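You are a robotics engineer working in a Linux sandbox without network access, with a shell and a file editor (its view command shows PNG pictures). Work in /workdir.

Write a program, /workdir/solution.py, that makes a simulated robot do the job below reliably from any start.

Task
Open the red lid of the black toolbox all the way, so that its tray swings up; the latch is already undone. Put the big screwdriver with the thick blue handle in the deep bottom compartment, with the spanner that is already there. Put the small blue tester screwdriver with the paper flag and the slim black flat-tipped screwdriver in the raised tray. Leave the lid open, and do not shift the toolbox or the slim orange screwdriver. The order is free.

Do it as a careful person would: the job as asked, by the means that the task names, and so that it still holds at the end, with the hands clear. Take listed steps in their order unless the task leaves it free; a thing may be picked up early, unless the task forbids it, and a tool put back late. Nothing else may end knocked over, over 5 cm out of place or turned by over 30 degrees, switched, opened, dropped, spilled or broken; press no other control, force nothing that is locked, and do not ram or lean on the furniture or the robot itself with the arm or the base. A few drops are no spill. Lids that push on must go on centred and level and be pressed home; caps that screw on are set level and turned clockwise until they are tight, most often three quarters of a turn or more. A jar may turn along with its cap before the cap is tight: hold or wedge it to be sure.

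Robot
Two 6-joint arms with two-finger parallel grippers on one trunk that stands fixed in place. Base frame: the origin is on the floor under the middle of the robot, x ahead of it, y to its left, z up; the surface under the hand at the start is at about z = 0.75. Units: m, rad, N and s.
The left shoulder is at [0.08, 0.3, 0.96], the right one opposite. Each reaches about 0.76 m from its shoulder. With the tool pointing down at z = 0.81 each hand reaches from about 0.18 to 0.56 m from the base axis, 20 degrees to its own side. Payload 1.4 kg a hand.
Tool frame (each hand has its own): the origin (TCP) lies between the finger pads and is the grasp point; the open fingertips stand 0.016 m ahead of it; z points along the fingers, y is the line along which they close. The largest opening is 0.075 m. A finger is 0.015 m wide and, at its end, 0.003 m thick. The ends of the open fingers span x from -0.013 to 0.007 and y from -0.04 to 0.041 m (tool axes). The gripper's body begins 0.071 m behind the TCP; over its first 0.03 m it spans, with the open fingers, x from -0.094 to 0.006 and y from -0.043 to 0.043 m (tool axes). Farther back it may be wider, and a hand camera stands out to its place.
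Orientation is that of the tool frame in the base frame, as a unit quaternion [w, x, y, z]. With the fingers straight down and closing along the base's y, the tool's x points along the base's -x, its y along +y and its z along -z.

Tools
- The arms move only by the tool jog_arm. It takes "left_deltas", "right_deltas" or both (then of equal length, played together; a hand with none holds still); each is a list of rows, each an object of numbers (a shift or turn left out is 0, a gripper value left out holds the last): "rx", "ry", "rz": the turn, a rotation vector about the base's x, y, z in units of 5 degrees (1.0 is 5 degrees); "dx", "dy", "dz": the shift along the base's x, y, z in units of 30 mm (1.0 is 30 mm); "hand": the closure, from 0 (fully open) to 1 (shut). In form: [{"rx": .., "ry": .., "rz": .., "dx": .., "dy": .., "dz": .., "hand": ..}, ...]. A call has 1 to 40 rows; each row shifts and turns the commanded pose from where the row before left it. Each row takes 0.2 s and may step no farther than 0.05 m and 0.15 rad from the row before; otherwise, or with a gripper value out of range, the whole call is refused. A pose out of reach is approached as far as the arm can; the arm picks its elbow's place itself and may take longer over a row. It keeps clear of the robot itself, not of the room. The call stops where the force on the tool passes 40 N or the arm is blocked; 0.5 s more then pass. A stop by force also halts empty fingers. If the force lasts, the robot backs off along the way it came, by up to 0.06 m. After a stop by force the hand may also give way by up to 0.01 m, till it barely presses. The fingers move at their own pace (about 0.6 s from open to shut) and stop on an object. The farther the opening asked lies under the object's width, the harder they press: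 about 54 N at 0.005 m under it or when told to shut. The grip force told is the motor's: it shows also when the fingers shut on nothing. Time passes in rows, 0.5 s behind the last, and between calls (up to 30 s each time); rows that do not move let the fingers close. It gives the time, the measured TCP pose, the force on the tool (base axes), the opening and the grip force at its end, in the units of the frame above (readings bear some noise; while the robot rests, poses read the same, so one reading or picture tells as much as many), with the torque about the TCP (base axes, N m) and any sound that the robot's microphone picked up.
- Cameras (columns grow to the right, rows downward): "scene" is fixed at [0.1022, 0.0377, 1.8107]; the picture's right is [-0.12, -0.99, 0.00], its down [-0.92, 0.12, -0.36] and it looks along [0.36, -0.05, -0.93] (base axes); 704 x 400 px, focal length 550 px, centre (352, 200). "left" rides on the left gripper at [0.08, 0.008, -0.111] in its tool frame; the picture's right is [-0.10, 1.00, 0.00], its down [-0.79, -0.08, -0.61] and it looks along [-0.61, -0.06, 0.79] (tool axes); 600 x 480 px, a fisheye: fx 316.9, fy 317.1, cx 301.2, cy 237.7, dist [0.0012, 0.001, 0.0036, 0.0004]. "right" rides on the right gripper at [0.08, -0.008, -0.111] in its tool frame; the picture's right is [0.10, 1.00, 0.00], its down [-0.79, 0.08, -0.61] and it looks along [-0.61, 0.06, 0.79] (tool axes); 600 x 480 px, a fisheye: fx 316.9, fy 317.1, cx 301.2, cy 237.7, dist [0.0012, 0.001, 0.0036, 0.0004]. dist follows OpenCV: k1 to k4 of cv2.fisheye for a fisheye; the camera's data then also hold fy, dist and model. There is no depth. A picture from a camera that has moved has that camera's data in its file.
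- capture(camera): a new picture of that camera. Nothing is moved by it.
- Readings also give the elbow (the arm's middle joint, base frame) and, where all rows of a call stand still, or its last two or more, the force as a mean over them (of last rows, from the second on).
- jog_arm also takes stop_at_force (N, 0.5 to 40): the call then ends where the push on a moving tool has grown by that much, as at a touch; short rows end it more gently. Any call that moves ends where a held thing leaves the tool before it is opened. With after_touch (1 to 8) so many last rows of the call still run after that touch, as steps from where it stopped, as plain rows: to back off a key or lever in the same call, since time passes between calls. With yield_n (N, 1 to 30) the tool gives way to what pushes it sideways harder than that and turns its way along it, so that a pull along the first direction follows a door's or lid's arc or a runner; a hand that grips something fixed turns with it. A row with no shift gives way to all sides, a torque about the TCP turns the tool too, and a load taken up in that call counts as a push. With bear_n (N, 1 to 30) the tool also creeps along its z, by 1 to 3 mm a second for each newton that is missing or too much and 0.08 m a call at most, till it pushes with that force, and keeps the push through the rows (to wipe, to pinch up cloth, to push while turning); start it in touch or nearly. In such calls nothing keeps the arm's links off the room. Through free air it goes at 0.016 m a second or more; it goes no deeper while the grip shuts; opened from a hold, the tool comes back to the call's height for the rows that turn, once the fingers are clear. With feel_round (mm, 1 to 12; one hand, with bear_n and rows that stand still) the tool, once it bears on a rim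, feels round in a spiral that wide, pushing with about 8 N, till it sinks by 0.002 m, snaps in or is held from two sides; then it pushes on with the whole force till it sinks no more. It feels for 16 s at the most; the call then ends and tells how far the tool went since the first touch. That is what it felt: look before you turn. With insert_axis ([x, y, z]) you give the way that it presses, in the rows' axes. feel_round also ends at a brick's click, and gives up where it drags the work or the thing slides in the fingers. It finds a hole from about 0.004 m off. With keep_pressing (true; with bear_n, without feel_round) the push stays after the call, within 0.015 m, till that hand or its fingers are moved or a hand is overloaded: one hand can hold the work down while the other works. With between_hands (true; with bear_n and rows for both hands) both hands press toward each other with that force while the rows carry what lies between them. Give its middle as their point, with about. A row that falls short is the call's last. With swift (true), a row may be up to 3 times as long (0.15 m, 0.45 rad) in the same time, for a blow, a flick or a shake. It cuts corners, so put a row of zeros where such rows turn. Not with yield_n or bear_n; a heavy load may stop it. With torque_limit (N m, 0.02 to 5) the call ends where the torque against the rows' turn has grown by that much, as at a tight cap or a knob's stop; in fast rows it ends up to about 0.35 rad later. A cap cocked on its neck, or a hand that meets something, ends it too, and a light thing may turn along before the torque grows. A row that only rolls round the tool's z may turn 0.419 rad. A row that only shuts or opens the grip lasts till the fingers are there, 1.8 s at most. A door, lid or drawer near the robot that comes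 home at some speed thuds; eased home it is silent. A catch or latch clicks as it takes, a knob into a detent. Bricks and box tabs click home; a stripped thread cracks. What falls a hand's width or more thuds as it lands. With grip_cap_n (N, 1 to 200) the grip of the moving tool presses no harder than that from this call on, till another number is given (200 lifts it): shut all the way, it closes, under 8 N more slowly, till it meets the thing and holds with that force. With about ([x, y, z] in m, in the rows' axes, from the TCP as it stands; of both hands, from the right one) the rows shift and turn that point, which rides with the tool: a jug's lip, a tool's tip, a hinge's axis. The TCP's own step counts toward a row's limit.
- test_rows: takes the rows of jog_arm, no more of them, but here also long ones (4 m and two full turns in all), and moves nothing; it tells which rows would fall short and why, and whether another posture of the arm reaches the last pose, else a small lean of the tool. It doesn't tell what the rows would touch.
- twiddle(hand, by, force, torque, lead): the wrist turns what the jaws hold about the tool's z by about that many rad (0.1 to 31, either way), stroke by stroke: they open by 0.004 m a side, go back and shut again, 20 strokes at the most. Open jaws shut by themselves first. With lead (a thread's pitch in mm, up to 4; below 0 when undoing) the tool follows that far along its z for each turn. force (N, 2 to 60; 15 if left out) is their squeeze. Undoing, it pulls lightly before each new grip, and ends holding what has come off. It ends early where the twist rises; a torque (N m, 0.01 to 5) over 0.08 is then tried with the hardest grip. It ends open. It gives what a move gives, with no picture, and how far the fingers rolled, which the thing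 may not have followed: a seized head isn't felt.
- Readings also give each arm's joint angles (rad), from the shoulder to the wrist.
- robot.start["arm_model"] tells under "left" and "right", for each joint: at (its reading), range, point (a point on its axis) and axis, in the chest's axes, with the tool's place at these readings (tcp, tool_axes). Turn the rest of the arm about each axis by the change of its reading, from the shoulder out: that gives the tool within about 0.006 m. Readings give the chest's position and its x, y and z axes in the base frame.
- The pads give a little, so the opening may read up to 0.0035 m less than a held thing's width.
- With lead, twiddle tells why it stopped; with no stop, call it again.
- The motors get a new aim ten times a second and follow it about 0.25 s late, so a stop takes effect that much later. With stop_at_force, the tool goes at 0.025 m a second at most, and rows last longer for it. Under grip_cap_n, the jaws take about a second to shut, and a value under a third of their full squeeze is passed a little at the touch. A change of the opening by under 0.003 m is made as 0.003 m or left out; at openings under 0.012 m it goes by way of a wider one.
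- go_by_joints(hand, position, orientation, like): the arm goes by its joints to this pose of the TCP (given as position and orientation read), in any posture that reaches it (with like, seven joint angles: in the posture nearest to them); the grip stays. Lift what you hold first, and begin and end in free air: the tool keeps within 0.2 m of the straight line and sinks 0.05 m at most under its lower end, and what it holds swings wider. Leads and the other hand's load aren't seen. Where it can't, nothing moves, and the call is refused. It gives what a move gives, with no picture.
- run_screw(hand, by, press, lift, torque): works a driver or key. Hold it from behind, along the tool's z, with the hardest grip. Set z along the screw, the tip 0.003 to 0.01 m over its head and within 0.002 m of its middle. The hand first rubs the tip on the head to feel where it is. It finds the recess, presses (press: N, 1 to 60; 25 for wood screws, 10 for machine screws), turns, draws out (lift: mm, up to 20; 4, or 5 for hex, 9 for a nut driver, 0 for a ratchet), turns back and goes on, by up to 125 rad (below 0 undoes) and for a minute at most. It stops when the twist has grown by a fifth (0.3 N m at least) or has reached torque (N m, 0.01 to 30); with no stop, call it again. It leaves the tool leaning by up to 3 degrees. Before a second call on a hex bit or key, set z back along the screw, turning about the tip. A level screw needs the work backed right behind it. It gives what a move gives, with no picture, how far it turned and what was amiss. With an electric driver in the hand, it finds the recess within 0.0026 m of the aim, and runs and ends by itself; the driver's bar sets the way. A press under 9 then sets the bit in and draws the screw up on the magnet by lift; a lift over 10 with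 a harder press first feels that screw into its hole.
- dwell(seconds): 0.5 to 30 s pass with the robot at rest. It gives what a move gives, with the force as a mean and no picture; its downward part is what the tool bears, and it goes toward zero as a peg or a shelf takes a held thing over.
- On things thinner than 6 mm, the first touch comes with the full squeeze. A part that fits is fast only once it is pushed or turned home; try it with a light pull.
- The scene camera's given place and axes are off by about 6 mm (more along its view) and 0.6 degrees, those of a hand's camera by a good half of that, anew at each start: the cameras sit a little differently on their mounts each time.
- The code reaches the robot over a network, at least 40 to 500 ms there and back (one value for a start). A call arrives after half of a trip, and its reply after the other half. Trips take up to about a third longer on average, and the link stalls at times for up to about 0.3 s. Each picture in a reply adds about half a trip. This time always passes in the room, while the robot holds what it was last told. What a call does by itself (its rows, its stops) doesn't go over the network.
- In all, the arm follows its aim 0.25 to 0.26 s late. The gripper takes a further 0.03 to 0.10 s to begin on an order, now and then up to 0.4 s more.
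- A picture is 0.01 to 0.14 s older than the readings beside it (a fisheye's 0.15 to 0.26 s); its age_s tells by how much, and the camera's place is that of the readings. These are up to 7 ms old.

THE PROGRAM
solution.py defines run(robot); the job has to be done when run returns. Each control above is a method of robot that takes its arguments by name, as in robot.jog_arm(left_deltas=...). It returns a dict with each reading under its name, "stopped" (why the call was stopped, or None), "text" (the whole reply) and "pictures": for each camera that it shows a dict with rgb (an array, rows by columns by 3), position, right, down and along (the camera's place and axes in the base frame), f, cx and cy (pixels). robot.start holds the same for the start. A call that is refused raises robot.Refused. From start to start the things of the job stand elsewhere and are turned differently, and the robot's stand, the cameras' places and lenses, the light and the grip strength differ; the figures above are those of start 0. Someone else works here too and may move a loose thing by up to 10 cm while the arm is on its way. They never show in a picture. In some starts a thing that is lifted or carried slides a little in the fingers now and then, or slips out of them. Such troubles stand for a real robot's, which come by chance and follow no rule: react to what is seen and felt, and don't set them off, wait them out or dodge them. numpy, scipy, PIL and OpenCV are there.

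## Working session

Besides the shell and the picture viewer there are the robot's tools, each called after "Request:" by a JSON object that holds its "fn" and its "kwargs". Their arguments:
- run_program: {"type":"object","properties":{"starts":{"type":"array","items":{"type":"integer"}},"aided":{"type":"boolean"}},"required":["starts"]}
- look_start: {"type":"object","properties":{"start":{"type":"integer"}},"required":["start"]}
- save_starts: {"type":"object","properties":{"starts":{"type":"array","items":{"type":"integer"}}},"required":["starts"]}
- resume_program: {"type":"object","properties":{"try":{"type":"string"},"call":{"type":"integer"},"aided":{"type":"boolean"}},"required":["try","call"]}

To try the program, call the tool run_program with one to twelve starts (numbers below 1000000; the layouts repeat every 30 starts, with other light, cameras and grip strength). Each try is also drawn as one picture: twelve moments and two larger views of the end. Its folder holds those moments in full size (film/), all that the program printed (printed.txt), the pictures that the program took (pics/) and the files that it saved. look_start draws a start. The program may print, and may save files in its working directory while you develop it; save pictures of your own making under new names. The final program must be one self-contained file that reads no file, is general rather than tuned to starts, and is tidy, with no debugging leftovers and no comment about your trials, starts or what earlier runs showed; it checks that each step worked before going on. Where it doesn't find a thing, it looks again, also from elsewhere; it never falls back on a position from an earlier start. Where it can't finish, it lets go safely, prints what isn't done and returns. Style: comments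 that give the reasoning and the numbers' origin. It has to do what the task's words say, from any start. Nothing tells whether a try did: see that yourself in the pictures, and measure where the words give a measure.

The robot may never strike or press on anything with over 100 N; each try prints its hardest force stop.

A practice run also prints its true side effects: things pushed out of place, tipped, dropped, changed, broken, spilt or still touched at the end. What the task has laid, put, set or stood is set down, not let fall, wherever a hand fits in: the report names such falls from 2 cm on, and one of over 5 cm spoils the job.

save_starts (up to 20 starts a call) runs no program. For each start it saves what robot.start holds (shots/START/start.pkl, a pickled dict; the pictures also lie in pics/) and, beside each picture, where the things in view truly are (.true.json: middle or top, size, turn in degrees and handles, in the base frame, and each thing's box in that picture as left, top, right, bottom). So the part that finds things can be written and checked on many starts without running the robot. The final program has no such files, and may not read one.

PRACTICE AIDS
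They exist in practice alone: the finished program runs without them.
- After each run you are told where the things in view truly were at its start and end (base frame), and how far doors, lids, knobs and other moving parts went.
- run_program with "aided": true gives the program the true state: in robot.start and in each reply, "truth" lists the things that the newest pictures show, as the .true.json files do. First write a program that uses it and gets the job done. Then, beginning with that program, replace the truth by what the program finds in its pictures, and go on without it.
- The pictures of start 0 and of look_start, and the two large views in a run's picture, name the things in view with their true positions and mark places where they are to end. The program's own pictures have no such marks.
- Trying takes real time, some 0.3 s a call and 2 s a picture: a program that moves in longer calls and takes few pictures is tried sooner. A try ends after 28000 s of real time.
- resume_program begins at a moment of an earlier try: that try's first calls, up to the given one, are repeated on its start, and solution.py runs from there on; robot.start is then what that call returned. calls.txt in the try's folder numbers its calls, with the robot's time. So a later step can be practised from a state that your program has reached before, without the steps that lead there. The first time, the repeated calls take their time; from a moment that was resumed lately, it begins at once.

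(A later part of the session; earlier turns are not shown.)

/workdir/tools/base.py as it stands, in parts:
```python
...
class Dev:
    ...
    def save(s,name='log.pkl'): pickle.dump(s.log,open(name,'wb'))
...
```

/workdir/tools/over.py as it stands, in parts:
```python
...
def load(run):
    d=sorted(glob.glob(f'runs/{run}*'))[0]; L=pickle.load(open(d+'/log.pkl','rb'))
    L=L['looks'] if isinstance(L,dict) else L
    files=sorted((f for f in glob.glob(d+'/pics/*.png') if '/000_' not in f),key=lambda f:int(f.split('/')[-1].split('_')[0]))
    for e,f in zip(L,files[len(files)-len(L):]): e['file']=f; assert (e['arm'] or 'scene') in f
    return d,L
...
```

```bash
cd /workdir; cat src/d_plan.py
```

```text
# ---------------------------------------------------------------------------------------------------------- planning
# Costs are scaled so that 1 is a mild drawback; from TOO_COSTLY on, something would touch or be out of reach.

STAND_OFF = 0.04        # a grasp is approached straight along the fingers from this far
LET_GO = 0.008          # the fingers open by this much to let go
TRAVEL_GAP = 0.03       # kept from everything on the way; covers the errors of an arm that has not yet seen the box
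TOO_COSTLY = 40
GRASP_RANGE = np.array([[-35 * DEG, -30 * DEG, -0.015], [42 * DEG, 30 * DEG, 0.008]])


def crowding(gaps, wanted):
    """Cost of passing closer than wanted: 1 for 4 mm too close, and steep under 3 mm from touching."""
    return (over(wanted - gaps).max(-1) / 0.004) ** 2 + (over(np.minimum(wanted, 0.003) - gaps).max(-1) / 0.001) ** 2


def spread(tool):
    """The opening for a grasp: 10 mm to spare on either side."""
    return tool.thickness + 0.02


def grasp_pose(tool, flip, x, lying=None):
    """The pose at which the shut fingers hold the handle, their lowest corner on what it lies on.

    x: the hand's pitch and lean, and its shift along the handle. lying: (middle, heading), if not the present ones.
    """
    middle, heading = lying or (tool.middle, tool.heading)
    pitch, lean, shift = np.moveaxis(x, -1, 0)
    R = attitude(heading + flip * np.pi, pitch, lean)
    inward = attitude(heading + flip * np.pi, 0.0, lean)[..., 2]
    tip = TIP_CORNERS[0] + np.clip(0.5 - pitch, 0, 1)[..., None] * (TIP_CORNERS[1] - TIP_CORNERS[0])
    radius = tool.thickness / 2
    depth = (radius - (radius + 0.002) * abs(np.sin(lean))) / np.cos(lean)
    depth -= 0.006 * np.sin(abs(pitch)) * over(1 - 2 * abs(pitch))      # the corner is this much lower than tip
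    taken = middle + (tool.grip + shift)[..., None] * turn(2, heading)[..., 0]
    return taken + depth[..., None] * inward - apply(R, tip), R


def in_hand(tool, p, R):
    """The screwdriver's middle and axis in the tool frame, once the fingers have centred it."""
    back = np.swapaxes(R, -1, -2)
    taken, axis = apply(back, tool.handle() - p), unit(back @ tool.axis() * [1, 0, 1])
    return taken * [1, 0, 1] - tool.grip * axis, axis


def grasp_style(tool, x):
    """Leaning lifts one fingertip off the table, which a slim handle bears badly."""
    return ((x / [0.6, 0.12 + 6 * tool.thickness, 0.01]) ** 2).sum(-1)


def grasp_cost(world, arm, tool, flip, x, lying=None):
    p, R = grasp_pose(tool, flip, x, lying)
    cost = grasp_style(tool, x)
    for back in (0, STAND_OFF):
        q = arm.joints(p - back * R[..., 2], R)
        cost = cost + arm.strain(q) + crowding(world.gaps(arm, q, hand_balls(spread(tool)), tool, True), 0.016)
    return cost


def laid(world, tool, bay, flip, x):
    """The screwdriver's middle and heading once it lies at x."""
    return (world.from_box(vec(x[..., 0], x[..., 1], BAYS[bay][2] + tool.thickness / 2)),
            world.x[2] + (0.5 + flip) * np.pi + x[..., 3])


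def lay_pose(world, tool, hold, bay, flip, x):
    """x: the screwdriver's middle (x, y) in the box frame, its gap to the floor, its skew and dip, the hand's lean."""
    middle, heading = laid(world, tool, bay, flip, x)
    own_y = vec(0, np.sign(-hold[1][..., 0]), 0)
    own = np.stack(np.broadcast_arrays(hold[1], own_y, np.cross(hold[1], own_y)), -2)
    R = turn(2, heading) @ turn(1, x[..., 4]) @ turn(0, x[..., 5]) @ own
    return middle + x[..., 2:3] * UP - apply(R, hold[0]), R


def lay_range(bay):
    (x0, x1), (y0, y1), _, skew = BAYS[bay]
    return np.array([[x0, y0, 0.003, -skew, -0.3, -70 * DEG], [x1, y1, 0.04, skew, 0.3, 70 * DEG]])


def lay_cost(world, arm, tool, hold, bay, flip, x):
    p, R = lay_pose(world, tool, hold, bay, flip, x)
    load, hand = tool.balls(*hold), hand_balls(tool.thickness + LET_GO)
    balls = np.concatenate([np.broadcast_to(hand, load.shape[:-2] + hand.shape), load], -2)
    cost = ((x[:, [2, 4, 5]] / [0.007, 0.1, 0.6]) ** 2).sum(-1)
    if bay != 'table':
        cost += (x[:, 3] / 0.5) ** 2 + ((x[:, 1] - np.mean(BAYS[bay][1])) / 0.04) ** 2
    for back in (0, 0.025):
        q = arm.joints(p - back * R[..., 2], R)
        cost += arm.strain(q) + crowding(world.gaps(arm, q, balls, tool), 0.011)
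    return cost


@dataclass
class Carry:
    """A plan to take a screwdriver and lay it down. The flips turn the hand and the laid tool end for end."""
    cost: float
    arm: Arm
    grasp_flip: int
    grasp: np.ndarray
    bay: str
    lay_flip: int
    lay: np.ndarray


def plan_stowing(world, arm, tool, grasp_flip, lay_flip, reach_it=True):
    """The best grasp and place together, since the grasp decides how the hand will stand in the box."""
    def cost(x):
        hold = in_hand(tool, *grasp_pose(tool, grasp_flip, x[:, :3]))
        taking = grasp_cost(world, arm, tool, grasp_flip, x[:, :3]) if reach_it else grasp_style(tool, x[:, :3])
        return taking + lay_cost(world, arm, tool, hold, tool.bay, lay_flip, x[:, 3:])

    total, x = search(cost, *np.hstack([GRASP_RANGE, lay_range(tool.bay)]), samples=600)
    return Carry(total, arm, grasp_flip, x[:3], tool.bay, lay_flip, x[3:])


def plan_relay(world, tool):
    """A move to a place on the table from which the best grasp for the box can be had, by either hand."""
    last = min((plan_stowing(world, arm, tool, a, b, False) for arm in world.arms for a in (0, 1) for b in (0, 1)),
               key=lambda plan: plan.cost)
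    plans = []
    for arm, flip in product(world.arms, (0, 1)):
        taking, grasp = search(lambda x: grasp_cost(world, arm, tool, flip, x), *GRASP_RANGE)
        if taking < TOO_COSTLY:
            hold = in_hand(tool, *grasp_pose(tool, flip, grasp))
            passing, lay = search(lambda x: lay_cost(world, arm, tool, hold, 'table', 0, x) + grasp_cost(
                world, last.arm, tool, last.grasp_flip, last.grasp, laid(world, tool, 'table', 0, x)),
                *lay_range('table'), samples=1500)
            plans.append(Carry(taking + passing + last.cost, arm, flip, grasp, 'table', 0, lay))
    return plans


def plan_carry(world, tool, may_relay):
    plans = [plan_stowing(world, arm, tool, a, b) for arm in world.arms for a in (0, 1) for b in (0, 1)]
    if may_relay and min(plan.cost for plan in plans) > 12:
        plans += plan_relay(world, tool)
    best = min(plans, key=lambda plan: plan.cost)
    if best.cost > TOO_COSTLY:
        raise Setback(f'no way was found to carry {tool.name}')
    return best


def view_posture(world, arm, target, distance, elevation, bearing=None):
    """A posture from which the hand's camera has target in the free half of its picture, about as asked."""
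    def postures(x):
        sight = turn(2, x[:, 0]) @ turn(1, x[:, 1] - np.pi / 2) @ DOWN @ turn(2, x[:, 3])
        R = sight @ turn(1, 15 * DEG)                   # the fingers hide what lies over 30 degrees off their axis
        return arm.joints(target - x[:, 2:3] * sight[..., 2] - R @ arm.mount[0], R)

    def cost(x):
        q = postures(x)
        wishes = ((x - [bearing or 0, elevation, distance, 0]) / [2 if bearing is None else 0.4, 0.15, 0.04, 1]) ** 2
        return wishes.sum(-1) + arm.strain(q) + crowding(world.gaps(arm, q, arm.balls()), TRAVEL_GAP + 0.015)

    total, x = search(cost, [-2, 20 * DEG, 0.2, -1.5], [2, 100 * DEG, 0.6, 1.5])
    return total, postures(x[None])[0]


# The lid's catch is 8 mm deep, and under it there are 9 mm of room above the hanging latch. The hand is held level
# with its jaws open one above the other, and the lower fingertip goes into that room. It does not slide on the lid
# until that is half open, so it has to follow the catch's own arc, or it would drag the box along. After that it
# pushes on the lid's inside; at about 85 degrees the lid tips over and settles wide open.
HOOK_WAIT, HOOK_NEAR, HOOK_IN = np.array([[-125, 0, 100], [-90, 0, 91], [-71, 0, 91]]) * MM
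HOOK_ARC = HINGE + (LID_RADIUS + MM) * turn(1, np.array([2, 6, 12, 20, 30, 40, 50]) * DEG) @ [-1, 0, 0]
HOOK_PUSH = np.array([[10, 0, 207], [60, 0, 207], [125, 0, 197]]) * MM


def hook_pose(world, x, points):
    """The poses that put the lower fingertip's leading corner at these points. x: heading, pitch and roll."""
    R = (attitude(x[..., 0], x[..., 1]) @ turn(2, x[..., 2]))[..., None, :, :]
    corner = np.where(R[..., 0, :1] > 0, *TIP_CORNERS) - vec(0, np.sign(R[..., 2, 1]) * FULL_OPENING / 2, 0)
    return world.from_box(points - apply(R, corner)), turn(2, world.x[2]) @ R


def plan_hook(world):
    def cost(arm, x):
        p, R = hook_pose(world, x, np.array([HOOK_WAIT, HOOK_IN, HOOK_ARC[-1], HOOK_PUSH[-1]]))
        q = arm.joints(p, R)
        # The lid is 35 mm deep, so the hand's body has to stay farther than that behind the pushing fingertip.
        body = world.to_box(p[:, -1:] + apply(R, BODY_BALLS[:, :3]))[..., 0] + BODY_BALLS[:, 3]
        return ((x[:, 0] / 0.25) ** 2 + ((x[:, 1] - 87 * DEG) / 0.1) ** 2 + arm.strain(q).sum(-1)
                + crowding(HOOK_PUSH[-1, 0] - body, 0.05))

    plans = [(*search(lambda x: cost(arm, x), [-0.55, 80 * DEG, roll], [0.55, 90 * DEG, roll], 50, 1), arm)
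             for arm in world.arms for roll in (-np.pi / 2, np.pi / 2)]
    total, x, arm = min(plans, key=lambda plan: plan[0])
    if total > TOO_COSTLY:
        raise Setback('the lid is out of reach')
    return arm, x


def plan_route(world, arm, goal, ignore=None):
    """Postures, a row apart, from the present one to goal, and the room that is left at each."""
    ends, balls = np.array([arm.posture(), goal]), arm.balls()
    end_gaps, end_points = world.gaps(arm, ends, balls, ignore), forward(arm.side, ends)[0]
    knots = np.r_[0, 0, 0, np.linspace(0, 1, 4), 1, 1, 1]

    def bends(count):
        """Shares of the way, closer near the ends where it is tight, and the weights of four bends at each."""
        shares = (1 - np.cos(np.linspace(0, np.pi, count))) / 2
        weights = BSpline.design_matrix(shares, knots, 3).toarray()[:, 1:-1]
        return lambda x: ends[0] + shares[:, None] * (ends[1] - ends[0]) + weights @ x.reshape(*x.shape[:-1], 4, 6)

    def faults(q):
        # The room that is asked for grows from what there is at either end.
        away = norm(forward(arm.side, q)[0][..., None, :] - end_points)
        wanted = np.minimum((end_gaps - 0.002 + 0.3 * away[..., None]).min(-2), TRAVEL_GAP)
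        gaps = world.gaps(arm, q, balls, ignore)
        return gaps, wanted, over(arm.strain(q) - arm.strain(ends).max())

    def cost(x):
        gaps, wanted, strain = faults(coarse(x))
        return (crowding(gaps, wanted) + strain).mean(-1) + (x ** 2).sum(-1)

    coarse, fine, best = bends(24), bends(200), None
    for raised, folded in ((0, 0), (0.3, 0), (0.6, 0.3), (0.3, 0.7)):      # first guesses: shoulder back, elbow in
        x = np.tile([0, -raised - folded / 2, folded, raised / 2 - folded / 2, 0, 0], 4)
        total, x = lowest(cost, np.full(24, -1.5), np.full(24, 1.5), [x], 60)
        gaps, wanted, _ = faults(fine(x))
        if (gaps > np.minimum(wanted, 0.008) - 0.006).all() and (best is None or total < best[0]):
            best = total, fine(x), gaps.min(-1)
        if best and best[0] < 1.5:
            break
    if best is None:
        raise Setback(f'no free way was found for the {arm.name} arm')
    _, q, room = best
    p, R, _ = forward(arm.side, q)
    steps = np.maximum(norm(np.diff(p, axis=0)), 0.3 * norm(rotvec(R[1:] @ np.swapaxes(R[:-1], 1, 2))))
    rows = np.r_[0, np.cumsum(steps / np.clip(0.7 * room[1:], 0.007, 0.03))]            # slow where it is tight
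    chosen = np.searchsorted(rows, np.linspace(0, rows[-1], int(rows[-1]) + 2)[1:]).clip(0, len(q) - 1)
    return q[chosen], room[chosen]
```

```bash
cd /workdir; cat src/e_job.py; cat tools/dev.py; cat tools/over.py
```

```text
# ----------------------------------------------------------------------------------------------------------- the job

PARKED = np.array([1.3, 0.3, 1.3, 1.15, 0, 0])          # swung out to the side, 0.2 m over the table
SEEN = 0.45                                             # the likeness from which a screwdriver counts as seen


def parked(arm):
    return PARKED * [arm.side, 1, 1, 1, 1, 1]


def travel(world, arm, goal, ignore=None):
    if norm(goal - arm.posture()) > 0.03:
        arm.follow(plan_route(world, arm, goal, ignore)[0])


def park(world, but=None):
    for arm in world.arms:
        if arm is not but and norm(parked(arm) - arm.posture()) > 0.2:
            travel(world, arm, parked(arm))


def clear_the_view(world):
    """Nothing is known yet of what lies under the hands, so they go straight up before they swing aside."""
    for arm in world.arms:
        arm.calibrate(world.robot.start)
        p, R = arm.pose()
        arm.slide(p + 0.07 * UP, R, 0.02)
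        way = np.linspace(arm.posture(), parked(arm), 19)
        arm.follow(way[1:9])
        if arm.mount_support < 140:                     # the dark box was behind the fingers
            arm.calibrate(world.robot.capture(camera=arm.name))
        arm.follow(way[9:])


def look_at_box(world, arm):
    """From the front and 0.4 m away the whole outline is in view, which ties this arm's readings to the box."""
    for distance, elevation in ((0.38, 45 * DEG), (0.45, 60 * DEG)):
        travel(world, arm, view_posture(world, arm, world.from_box(0.08 * UP), distance, elevation, 0)[1])
        view = world.look(arm)
        if view.fits:
            return view
    raise Setback(f'the {arm.name} hand does not see the toolbox as expected')


def find_on_table(world, view, tools, centre, reach):
    """Places those of the tools that the view shows on the table. The best match is settled first, and masked."""
    world.hide_box(view)
    found = []
    while tools:
        matches = [spot(view, tool, TABLE, centre, reach) for tool in tools]
        best = max(range(len(tools)), key=lambda k: matches[k][0])
        if matches[best][0] < SEEN:
            break
        tool, tools = tools[best], tools[:best] + tools[best + 1:]
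        _, tool.middle, tool.heading = matches[best]
        view.hide_tool(tool)
        found.append(tool)
    return found


def survey(world):
    park(world)
    view = world.look_from_above()
    loose = [tool for tool in world.tools if not tool.stowed]
    for tool in loose:
        tool.middle = None
    find_on_table(world, view, loose, world.from_box(0 * UP), 0.6)


def open_lid(world):
    arm, x = plan_hook(world)
    look_at_box(world, arm)

    def pose(point):
        p, R = hook_pose(world, x, point[None])
        return p[0], R[0]

    travel(world, arm, arm.joints(*pose(HOOK_WAIT)))
    for point in (HOOK_WAIT, HOOK_NEAR, HOOK_NEAR):
        arm.settle(*pose(point))
        if not world.look(arm).fits:
            raise Setback('the catch is not where it was expected')
    arm.settle(*pose(HOOK_NEAR), 0.001)
    arm.slide(*pose((HOOK_NEAR + HOOK_IN) / 2))
    arm.slide(*pose(HOOK_IN), 0.005)
    for point in HOOK_ARC:
        arm.slide(*pose(point), 0.007)
    for point in (*HOOK_PUSH, HOOK_PUSH[0] - [0.06, 0, 0]):
        arm.slide(*pose(point), 0.012)
    world.is_open = True


def take(world, tool, plan):
    arm = plan.arm
    if not arm.knows_box:
        look_at_box(world, arm)
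    arm.set_opening(spread(tool))
    p, R = grasp_pose(tool, plan.grasp_flip, plan.grasp)
    travel(world, arm, arm.joints(p - STAND_OFF * R[:, 2], R))
    for _ in range(4):
        view = world.look(arm)
        world.hide_box(view)
        score, middle, heading = spot(view, tool, tool.middle[2] - tool.thickness / 2, tool.handle(), 0.04)
        if score < SEEN or norm(middle - tool.middle) > 0.03 or np.cos(heading - tool.heading) < np.cos(15 * DEG):
            raise Setback(f'{tool.name} is not where it was seen')
        tool.middle, tool.heading = middle, heading
        p, R = grasp_pose(tool, plan.grasp_flip, plan.grasp)
        if norm(p - STAND_OFF * R[:, 2] - arm.pose()[0]) < 0.012:
            break
        arm.settle(p - STAND_OFF * R[:, 2], R)
    # The readings are not good enough to put the fingertips beside a handle 10 mm thick, so the table is felt for:
    # it has been reached when the hand stays 5 mm behind its aim, which takes some 3 N.
    arm.slide(p - 0.012 * R[:, 2], R)
    arm.settle(p - 0.012 * R[:, 2], R)
    for height in np.arange(6, -19, -3) * MM:
        arm.follow([arm.joints(p + height * UP, R)], learn=False)
        if arm.pose()[0][2] - p[2] - height > 0.005:
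            break
    reached, R = arm.pose()
    arm.set_opening(0)
    arm.tool, arm.hold = tool, in_hand(tool, np.r_[reached[:2], p[2]], R)
    arm.slide(reached - 0.03 * R[:, 2], R)
    check_hold(arm)


def check_hold(arm):
    if not -0.007 < arm.opening() - arm.tool.thickness < 0.004:
        raise Setback(f'{arm.tool.name} is not in the hand')


def lay(world, tool, plan):
    arm = plan.arm

    def pose():
        cost, plan.lay = lowest(lambda x: lay_cost(world, arm, tool, arm.hold, plan.bay, plan.lay_flip, x),
                                *lay_range(plan.bay), [plan.lay])
        return lay_pose(world, tool, arm.hold, plan.bay, plan.lay_flip, plan.lay)

    # The way is broken for a look before it gets tight, and again just short of its end.
    postures, room = plan_route(world, arm, arm.joints(*pose()))
    arm.follow(postures[:np.flatnonzero(room >= min(0.025, room.max()))[-1] + 1])
    check_hold(arm)
    world.look(arm)
    p, R = pose()
    travel(world, arm, arm.joints(p - 0.015 * R[:, 2], R))
    check_hold(arm)
    world.look(arm)
    p, R = lay_pose(world, tool, arm.hold, plan.bay, plan.lay_flip, plan.lay)
    arm.slide(p, R, 0.006)
    arm.set_opening(arm.opening() + LET_GO + 0.002)
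    arm.tool, tool.stowed = None, plan.bay != 'table'
    tool.middle, tool.heading = laid(world, tool, plan.bay, plan.lay_flip, plan.lay)
    arm.slide(p - 0.025 * R[:, 2], R, 0.008)


def run(robot):
    world = World(robot)
    clear_the_view(world)
    for _ in range(10):
        try:
            survey(world)
            todo = [tool for tool in world.tools if tool.bay and not tool.stowed and tool.middle is not None]
            if not world.is_open:
                open_lid(world)
            elif todo:
                plan = plan_carry(world, todo[0], True)
                take(world, todo[0], plan)
                lay(world, todo[0], plan)
                travel(world, plan.arm, view_posture(world, plan.arm, todo[0].middle, 0.28, 70 * DEG)[1])
                world.look(plan.arm)
            else:
                break
        except Setback as setback:
            print(setback)
            for arm in world.arms:
                if arm.tool:
                    return
# ---- development wrapper
import pickle, time, traceback
np.set_printoptions(precision=1, suppress=True, linewidth=200)
LOG = []
NAMES = ['big cross-head screwdriver', 'slim flat screwdriver', 'mains tester screwdriver', 'slim cross-head screwdriver']
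class Spy:
    def __init__(s, robot):
        s.r, s.start, s.truth, s.n, s.t = robot, robot.start, {}, 0, 0
        s.pics = 0; s.note(robot.start)
    def note(s, reply):
        s.fresh = {t['name']: t for t in reply.get('truth', [])}
        s.truth.update(s.fresh)
        s.t = reply.get('time_s', s.t)
        return reply
    def __getattr__(s, name):
        def call(**kw):
            s.n += 1
            reply = s.note(getattr(s.r, name)(**kw))
            s.pics += name == 'capture'
            if 'sound' in reply.get('text', '').lower() or 'heard' in reply.get('text', '').lower():
                print('    SOUND', s.n, [l for l in reply['text'].split('\n') if 'sound' in l.lower() or 'heard' in l.lower()])
            return reply
        return call
def say(*a): print(f'[{SPY.n:3d} {SPY.t:5.0f}s]', *a)
def wrap(owner, name, after, before=None):
    f = owner[name] if isinstance(owner, dict) else getattr(owner, name)
    def g(*a, **k):
        t0 = time.process_time()
        if before: before(*a, **k)
        r = f(*a, **k)
        after(r, time.process_time() - t0, *a, **k)
        return r
    owner.__setitem__(name, g) if isinstance(owner, dict) else setattr(owner, name, g)
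def box_truth():
    T = SPY.truth
    if 'toolbox' not in T: return None
    yaw = (T['toolbox']['yaw'] + 90) * DEG
    return np.r_[np.array(T['toolbox']['centre'][:2]) + 0.003 * np.array([np.cos(yaw), np.sin(yaw)]), yaw]
def on_capture(view, dt, world, arm=None):
    WORLD[0] = world
    LOG.append(dict(n=SPY.n, pic=SPY.n + SPY.pics, lens=view.lens, arm=arm and arm.name, reading=view.reading, x=world.x.copy(), cov=world.covariance.copy(), is_open=world.is_open,
                    mount=arm and arm.mount, opening=arm and arm.opening(), truth=dict(SPY.truth), fresh=list(SPY.fresh), reply={k: v for k, v in world.reply.items() if k not in ('pictures', 'arm_model')},
                    tool=arm and arm.tool and world.tools.index(arm.tool), hold=arm and arm.hold,
                    tools=[(t.middle, t.heading, t.stowed) for t in world.tools]))
def on_fit(r, dt, world, view, guess, is_open):
    x = r[0]; b = box_truth()
    msg = f'fit {view.arm.name if view.arm else "scene"} open={is_open} good {r[2]} share {r[3]:.2f}'
    if b is not None: msg += f' box err {(x[:3] - b) / [MM, MM, DEG]} lid {SPY.truth.get("toolbox lid", {}).get("now")}'
    else: msg += f' box {x[:3] / [MM, MM, DEG]}'
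    if view.arm:
        rel = lambda x: (forward(view.arm.side, view.reading + view.arm.error(x))[0] - np.r_[x[:2], TABLE]) @ turn(2, x[2])
        msg += f' tcp {rel(x) / MM} moved {(rel(x) - rel(guess)) / MM} err {view.arm.error(x) / MM}'
    LOG[-1].setdefault('fits', []).append((x, r[2], r[3], is_open))
    say(msg, f'{dt:.1f}s')
def on_spot(r, dt, view, tool, *a, **k):
    T = SPY.truth.get(NAMES[[t.name for t in screwdrivers()].index(tool.name)])
    e = '' if T is None or r[1] is None else f'err {(r[1] - T["centre"]) / MM} {(r[2] / DEG - T["yaw"] + 180) % 360 - 180:.1f}'
    say(f'  spot {view.arm.name if view.arm else "scene"} {tool.name[4:14]} {r[0]:.2f}', None if r[1] is None else (r[1] / MM, round(r[2] / DEG)), e, f'{dt:.1f}s')
MOVES = []
def before_send(arm, rows): MOVES.append(dict(n=SPY.n + 1, arm=arm.name, rows=rows, aim=arm.aim, before=arm.reading(), held=arm.tool is not None))
def on_send(r, dt, arm, rows): MOVES[-1].update(after=arm.reading(), joints=arm.read('joint angles'), force=arm.read('force'), t=SPY.t, width=arm.opening())
def on_follow(r, dt, arm, postures, learn=True):
    MOVES[-1].update(target=np.asarray(postures[-1]) - arm.error(), learn=learn)
    p, R = arm.pose(); P, Q, _ = forward(arm.side, np.asarray(postures[-1]))
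    if VERBOSE: say(f'    {arm.name} rows {len(postures)} to {arm.world.to_box(P) / MM} off {(p - P) / MM} {rotvec(R @ Q.T) / DEG} F {arm.read("force")} w {arm.opening() / MM:.1f}')
def on_carry(r, dt, world, tool, *a):
    say(f'PLAN {tool.name}: {r.arm.name} cost {r.cost:.1f} flips {r.grasp_flip}{r.lay_flip} grasp {r.grasp / [DEG, DEG, MM]} {r.bay} {r.lay / [MM, MM, MM, DEG, DEG, DEG]} {dt:.1f}s')
VERBOSE = True
WORLD = [None]
G = globals()
wrap(World, 'capture', on_capture); wrap(World, 'fit_box', on_fit); wrap(G, 'spot', on_spot); wrap(Arm, 'follow', on_follow)
wrap(G, 'plan_carry', on_carry); wrap(Arm, 'send', on_send, before_send)
wrap(G, 'plan_hook', lambda r, dt, w: say('HOOK', r[0].name, r[1] / DEG, f'{dt:.1f}s'))
wrap(G, 'plan_route', lambda r, dt, *a, **k: say(f'  route rows {len(r[0])} room {r[1].min() / MM:.0f} {dt:.1f}s'))
wrap(G, 'view_posture', lambda r, dt, *a, **k: say(f'  view cost {r[0]:.1f} {dt:.1f}s'))
wrap(G, 'find_mount', lambda r, dt, v, side: say(f'mount {side} support {r[0]} {(r[1][0] - given_mount(side)[0]) / MM}'))
wrap(Arm, 'set_opening', lambda r, dt, arm, o: say(f'  opening {o / MM:.1f} -> {arm.opening() / MM:.1f} force {arm.read("gripper_force")}'))
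_init = Setback.__init__
def _told(self, *a): say('SETBACK', *a); Exception.__init__(self, *a)
Setback.__init__ = _told
_run = run
def run(robot):
    global SPY
    SPY = Spy(robot)
    try:
        _run(SPY)
    except Exception:
        print(traceback.format_exc())
    say('END cpu', time.process_time())
    for e in LOG:
        e['lens'] = {k: v for k, v in e['lens'].items() if k != 'rgb'}
    pickle.dump(dict(looks=LOG, moves=MOVES), open('log.pkl', 'wb'))
"""over.py RUN [n ...]: pictures of a run with the model drawn in"""
import sys,glob,pickle
exec(open('/tmp/core.py').read())
from PIL import Image, ImageDraw
np.set_printoptions(precision=1,suppress=True,linewidth=200)
NAMES = ['big cross-head screwdriver', 'slim flat screwdriver', 'mains tester screwdriver', 'slim cross-head screwdriver']
class Robot: pass
_W=[None]
def load(run):
    d=sorted(glob.glob(f'runs/{run}*'))[0]; L=pickle.load(open(d+'/log.pkl','rb'))
    L=L['looks'] if isinstance(L,dict) else L
    files=sorted((f for f in glob.glob(d+'/pics/*.png') if '/000_' not in f),key=lambda f:int(f.split('/')[-1].split('_')[0]))
    for e,f in zip(L,files[len(files)-len(L):]): e['file']=f; assert (e['arm'] or 'scene') in f
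    return d,L
def restore(d,e,after=True):
    """world and view as they were at that picture"""
    r=Robot(); r.start=e['reply']
    if _W[0] is None: _W[0]=World(r)
    w=_W[0]; w.robot=r; w.reply=e['reply']; w.x=e['x'].copy(); w.covariance=e['cov'].copy(); w.is_open=e['is_open']
    name=e['arm'] or 'scene'; arm=None
    for a in w.arms: a.tool=None
    if e['arm']:
        arm=w.arms[e['arm']=='right']; arm.mount=e['mount']
        if e['tool'] is not None: arm.tool=w.tools[e['tool']]; arm.hold=e['hold']
    for t,(m,h,s) in zip(w.tools,e['tools']): t.middle,t.heading,t.stowed=m,h,s
    if after and e.get('fits'):
        f=max(e['fits'],key=lambda f:f[2])
        if f[2]>0.3: w.x=f[0].copy(); w.is_open=f[3]
    lens=dict(e['lens']); lens['rgb']=np.array(Image.open(e['file']).convert('RGB'))
    r.capture=lambda camera: {'pictures':{camera:lens}}
    return w,w.capture(arm)
def picture(v,g=0.6,k=1):
    im=(255*(v.lens['rgb']/255.)**g).astype(np.uint8)
    return cv2.resize(im,None,fx=k,fy=k,interpolation=cv2.INTER_CUBIC) if k!=1 else im.copy()
def dot(im,uv,c,k=1,r=1):
    for u in np.reshape(uv,(-1,2)):
        if np.all(abs(u)<5000): cv2.circle(im,tuple(np.round((u+.5)*k*16-8).astype(int).tolist()),r*16,c,-1,cv2.LINE_AA,4)
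def draw(w,v,k=1):
    im=picture(v,k=k)
    for c in cv2.findContours(v.free,cv2.RETR_LIST,cv2.CHAIN_APPROX_SIMPLE)[0]: cv2.polylines(im,[c*k],True,(90,90,160),1)
    if w.is_open is not None:
        w.place(v,w.x,True)
        seek=v.seek
        def spy(px,n,reach,red):
            h,ok=seek(px,n,reach,red)
            good=ok&(abs(((h-px)*n).sum(-1))<1.5) if len(px) else ok
            dot(im,px[good],(0,255,0),k); dot(im,px[~ok],(255,0,255),k); dot(im,px[ok&~good],(255,255,0),k)
            return h,ok
        v.seek=spy; box_edges(v,w.solids[w.is_open],0.0008); v.seek=seek
        w.place(v,w.x)
    for t in w.tools:
        if v.arm and v.arm.tool is t:
            p,R=v.arm.pose(); dot(im,v.project(p+t.balls(*v.arm.hold)[:,:3]@R.T),(0,255,255),k)
        elif t.middle is not None: dot(im,v.project(t.balls(t.middle,t.axis())[:,:3]),(255,128,0),k)
    return im
def sheet(ims,out='pics/a.png',cols=3):
    H=max(i.shape[0] for i in ims); W=max(i.shape[1] for i in ims); cols=min(cols,len(ims))
    S=np.zeros((H*((len(ims)+cols-1)//cols),W*cols,3),np.uint8)
    for j,i in enumerate(ims): S[j//cols*H:j//cols*H+i.shape[0],j%cols*W:j%cols*W+i.shape[1]]=i
    Image.fromarray(S).save(out)
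if __name__=='__main__':
    d,L=load(sys.argv[1]); ns=list(map(int,sys.argv[2:])); ims=[]
    print([(e['n'],e['arm']) for e in L])
    for e in L:
        if e['n'] in ns:
            im=draw(*restore(d,e)); cv2.putText(im,str(e['n']),(5,15),0,0.5,(255,255,0)); ims.append(im)
    if ims: sheet(ims)
```

```bash
cd /workdir; ls runs shots shots/0 shots/0/pics; python3 - <<'P'
from PIL import Image
import numpy as np
ims=[np.array(Image.open(f'shots/{k}/pics/000_scene.png').convert('RGB')) for k in (0,1,6,19,24,18)]
S=np.vstack([np.hstack(ims[i:i+2]) for i in (0,2,4)])
Image.fromarray(S).save('pics/a.png')
P
```

```text
runs:
002_start1
004_start0
005_start19
006_start0
006_start12
006_start39
007_start0
008_start0
009_start0
010_start1
010_start18
010_start19
010_start24
010_start25
010_start6
011_start19
012_start19
013_start19
014_start19
015_start19

shots:
0
1
10
11
12
13
14
15
16
17
18
19
2
20
21
22
23
24
25
26
27
28
29
3
4
5
6
7
8
9

shots/0:
pics
start.pkl

shots/0/pics:
000_left.json
000_left.png
000_left.true.json
000_right.json
000_right.png
000_right.true.json
000_scene.json
000_scene.png
000_scene.true.json
```

View /workdir/pics/a.png

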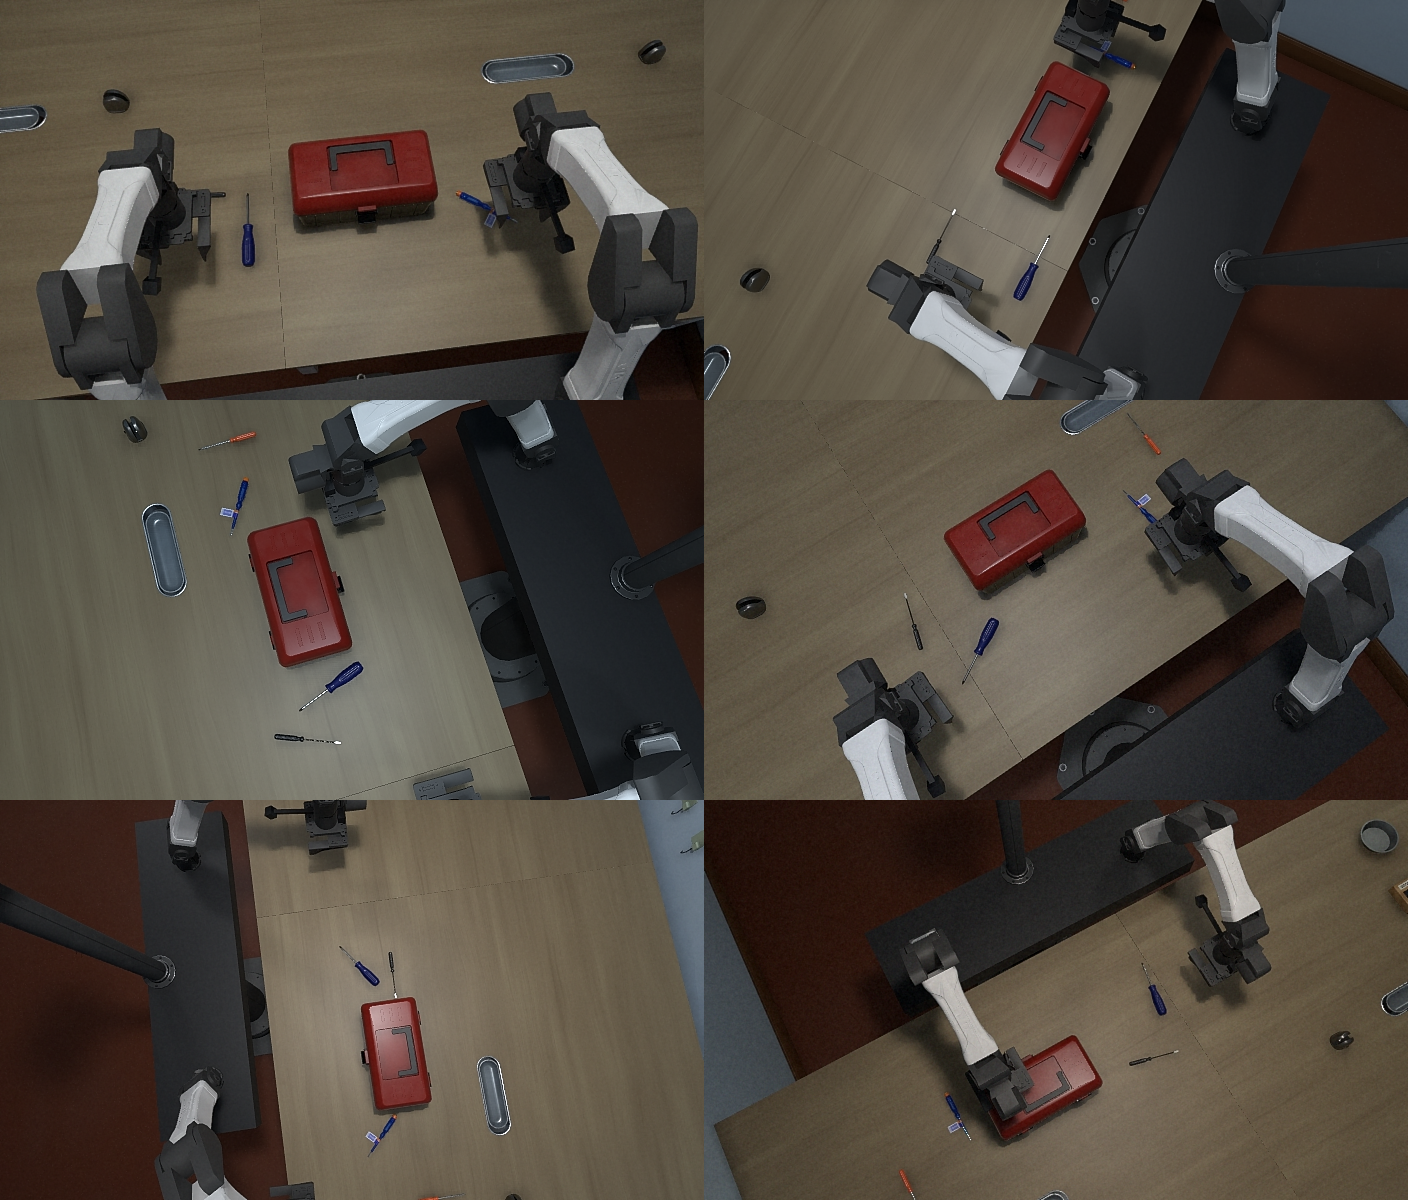

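```bash
cd /workdir; cat /tmp/j1.py | head -60; python3 - <<'P'
import pickle, numpy as np
k=pickle.load(open('/tmp/k.pkl','rb'))
print(type(k), len(k))
for x in (k if isinstance(k,(tuple,list)) else k.values()):
    try: print(type(x), len(x), x[0])
    except Exception as e: print(e)
    break
P
ls runs/015_start19 runs/014_start19; tail -n 50 solution.py | head -5
```

```text
import sys; sys.path.insert(0,'tools')
from over import *
M=pickle.load(open(glob.glob(f'runs/{sys.argv[1]}*')[0]+'/log.pkl','rb'))['moves']
np.set_printoptions(precision=0,suppress=True,linewidth=200,formatter={'float':lambda v:'%4.0f'%np.clip(v,-999,999)})
prev={}
for m in M:
    if 'after' not in m: continue
    side=SIDES[m['arm']]; cmd=inverse(side,*m['aim'])
    j=m['joints']; q=np.array([-side*j[0],j[1],j[3]-KINK,j[4],side*(j[5]-np.pi/2),side*j[6]])
    if 'target' in m and int(sys.argv[2])<=m['n']<=int(sys.argv[3]) and m['arm'] in prev:
        print('%3d'%m['n'],m['arm'][0],'%2d'%len(m['rows']),'dcmd',(cmd-prev[m['arm']][0])*1e3,'dq',(m['after']-m['before'])*1e3,'dj',(q-prev[m['arm']][1])*1e3,'cmd-q',(cmd-m['after'])*1e3,'miss',(m['after']-m['target'])*1e3, 'el %.2f'%q[2])
    prev[m['arm']]=cmd,q
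<class 'tuple'> 2
<class 'list'> 155 (array([-1.42789694,  0.70471566,  1.08618123,  0.7150664 ,  0.40027072,
       -0.25683838]), "the arm would meet the robot's body")
runs/014_start19:
calls.txt
e7.pkl
film
film.png
pics
printed.txt
solution.py

runs/015_start19:
calls.txt
film
film.png
pics
printed.txt
solution.py
                    tool=arm and arm.tool and world.tools.index(arm.tool), hold=arm and arm.hold,
                    tools=[(t.middle, t.heading, t.stowed) for t in world.tools]))
def on_fit(r, dt, world, view, guess, is_open):
    x = r[0]; b = box_truth()
    msg = f'fit {view.arm.name if view.arm else "scene"} open={is_open} good {r[2]} share {r[3]:.2f}'
```

```bash
cd /workdir; cat tools/e7.py; cat tools/e8.py; cat /tmp/t2.py | head -50
```

```text
import pickle
def run(robot):
    w = World(robot); L=[]
    a,b=w.arms
    for c in w.arms:
        p, R = c.pose(); c.slide(p + 0.07 * UP, R, 0.02)
    b.follow(np.linspace(b.posture(), parked(b), 19)[1:],learn=False)
    q0=inverse(1,*a.aim)
    def test(Q):
        rows=[]; p0,R0=a.aim
        for q in Q:
            p,R,_=forward(1,q)
            step = np.r_[(p - p0) / 0.03, rotvec(R @ R0.T) / (5 * DEG)]; p0,R0=p,R
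            rows.append(dict(zip(('dx', 'dy', 'dz', 'rx', 'ry', 'rz'), step.tolist())))
        try: r=robot.test_rows(left_deltas=rows)
        except Exception as e: r={'text':'REFUSED '+str(e)}
        L.append((Q,r['text'])); return r
    rng=np.random.default_rng(1)
    Q=rng.uniform(JOINT_LOW+0.05,JOINT_HIGH-0.05,(400000,6)); Q=Q[Q[:,2]>0.4]
    p,R,links=forward(1,Q)
    ok=(p[:,2]>0.76)&(p[:,2]<1.2)&(p[:,0]>0.1)&(p[:,0]<0.5)&(R[:,2,2]<0.2)&(R[:,0,2]>-0.7)&(links[:,2,2]>0.8)&(abs(Q[:,0])<1.7)
    cam=p+R@CAMERA
    near=(np.minimum(cam[:,0],links[:,2,0])<0.2)&(np.minimum(abs(cam[:,1]),abs(links[:,2,1]))<0.45)
    pick=np.r_[np.flatnonzero(ok&near)[:450],np.flatnonzero(ok&~near&(Q[:,3]>0.8))[:150]]
    for q in Q[pick]:
        test(q0+np.r_[np.linspace(0,0.4,7)[1:],np.linspace(0.4,1,35)[1:]][:,None]*(q-q0))
    pickle.dump(L,open('e7.pkl','wb'))
import pickle
def run(robot):
    global GAIN, FRICTION
    w = World(robot); L=[]; F0=FRICTION.copy()
    a,b=w.arms
    for c in w.arms:
        p, R = c.pose(); c.slide(p + 0.07 * UP, R, 0.02)
    b.follow(np.linspace(b.posture(), parked(b), 19)[1:])
    np.set_printoptions(precision=1,suppress=True,linewidth=200)
    for q0 in ([0.6,0.5,1.6,0.7,0.1,0.3],[0.6,0.95,0.75,0.7,0.1,0.3],[0.2,0.6,1.75,-0.95,0.4,1.57]):
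        a.follow(np.linspace(a.posture(), q0, 19)[1:])
        p0,R0,_=forward(1,np.array(q0)); print(q0,p0*1e3)
        for scale,GAIN in ((0.01,0.5),(0.7,0.0),(0.7,0.4),(1,0),(1,0.25),(1,0.6),(1.4,0.25)):
            FRICTION=F0*scale; rng=np.random.default_rng(0); E=[]; S=[]
            for k in range(12):
                p=p0+rng.normal(size=3)*0.007
                a.slide(p,R0); E.append((a.pose()[0]-p)/MM)
                a.slide(p,R0); S.append((a.pose()[0]-p)/MM)
            print('  ',scale,GAIN,'first',np.sqrt(np.mean(np.square(E),0)),'max',abs(np.array(E)).max().round(1),'second',np.sqrt(np.mean(np.square(S),0)),'max',abs(np.array(S)).max().round(1))
import sys; sys.path.insert(0,'tools')
from over import *
d,L=load(sys.argv[1])
for e in L:
    if e['is_open'] is None: continue
    w,v=restore(d,e,False)
    if v.arm: v.arm.knows_box=e['n'] not in (11,131)
    x,c,good,share=w.fit_box(v,w.x,w.is_open)
    old=max(e['fits'],key=lambda f:f[2])
    msg=f"{e['n']} {e['arm']} good {good} {share:.2f} old {old[1]} {old[2]:.2f}"
    if v.arm:
        rel = lambda x: (forward(v.arm.side, v.reading + v.arm.error(x))[0] - np.r_[x[:2], TABLE]) @ turn(2, x[2])
        msg+=f' moved {(rel(x)-rel(w.x))/MM} old {(rel(old[0])-rel(w.x))/MM}'
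    print(msg)
    w.x=old[0]; w.place(v,w.x); w.hide_box(v)
    for t,n in zip(w.tools,NAMES):
        if t.middle is None or t.stowed: continue
        if v.arm and (v.arm.tool or norm(v.arm.pose()[0]-t.handle())>0.07): continue
        s,m,h=spot(v,t,TABLE,t.handle(),0.04); T=e['truth'][n]; off=w.x[:2]-np.array(e['truth']['toolbox']['centre'][:2])-[0.003,0]
        if m is not None: print('     ',t.name,f'{s:.2f}',(m[:2]-T['centre'][:2]-off)@turn(2,h)[:2,:2]/MM,f"{(h/DEG-T['yaw']+180)%360-180:.1f}")
for s in range(30):
    r=pickle.load(open(f'shots/{s}/start.pkl','rb'))
    print(s,[(lambda f:(f[0],(f[1][0]-given_mount(SIDES[h])[0])/MM))(find_mount(View(r['pictures'][h],None),SIDES[h])) for h in SIDES])
```

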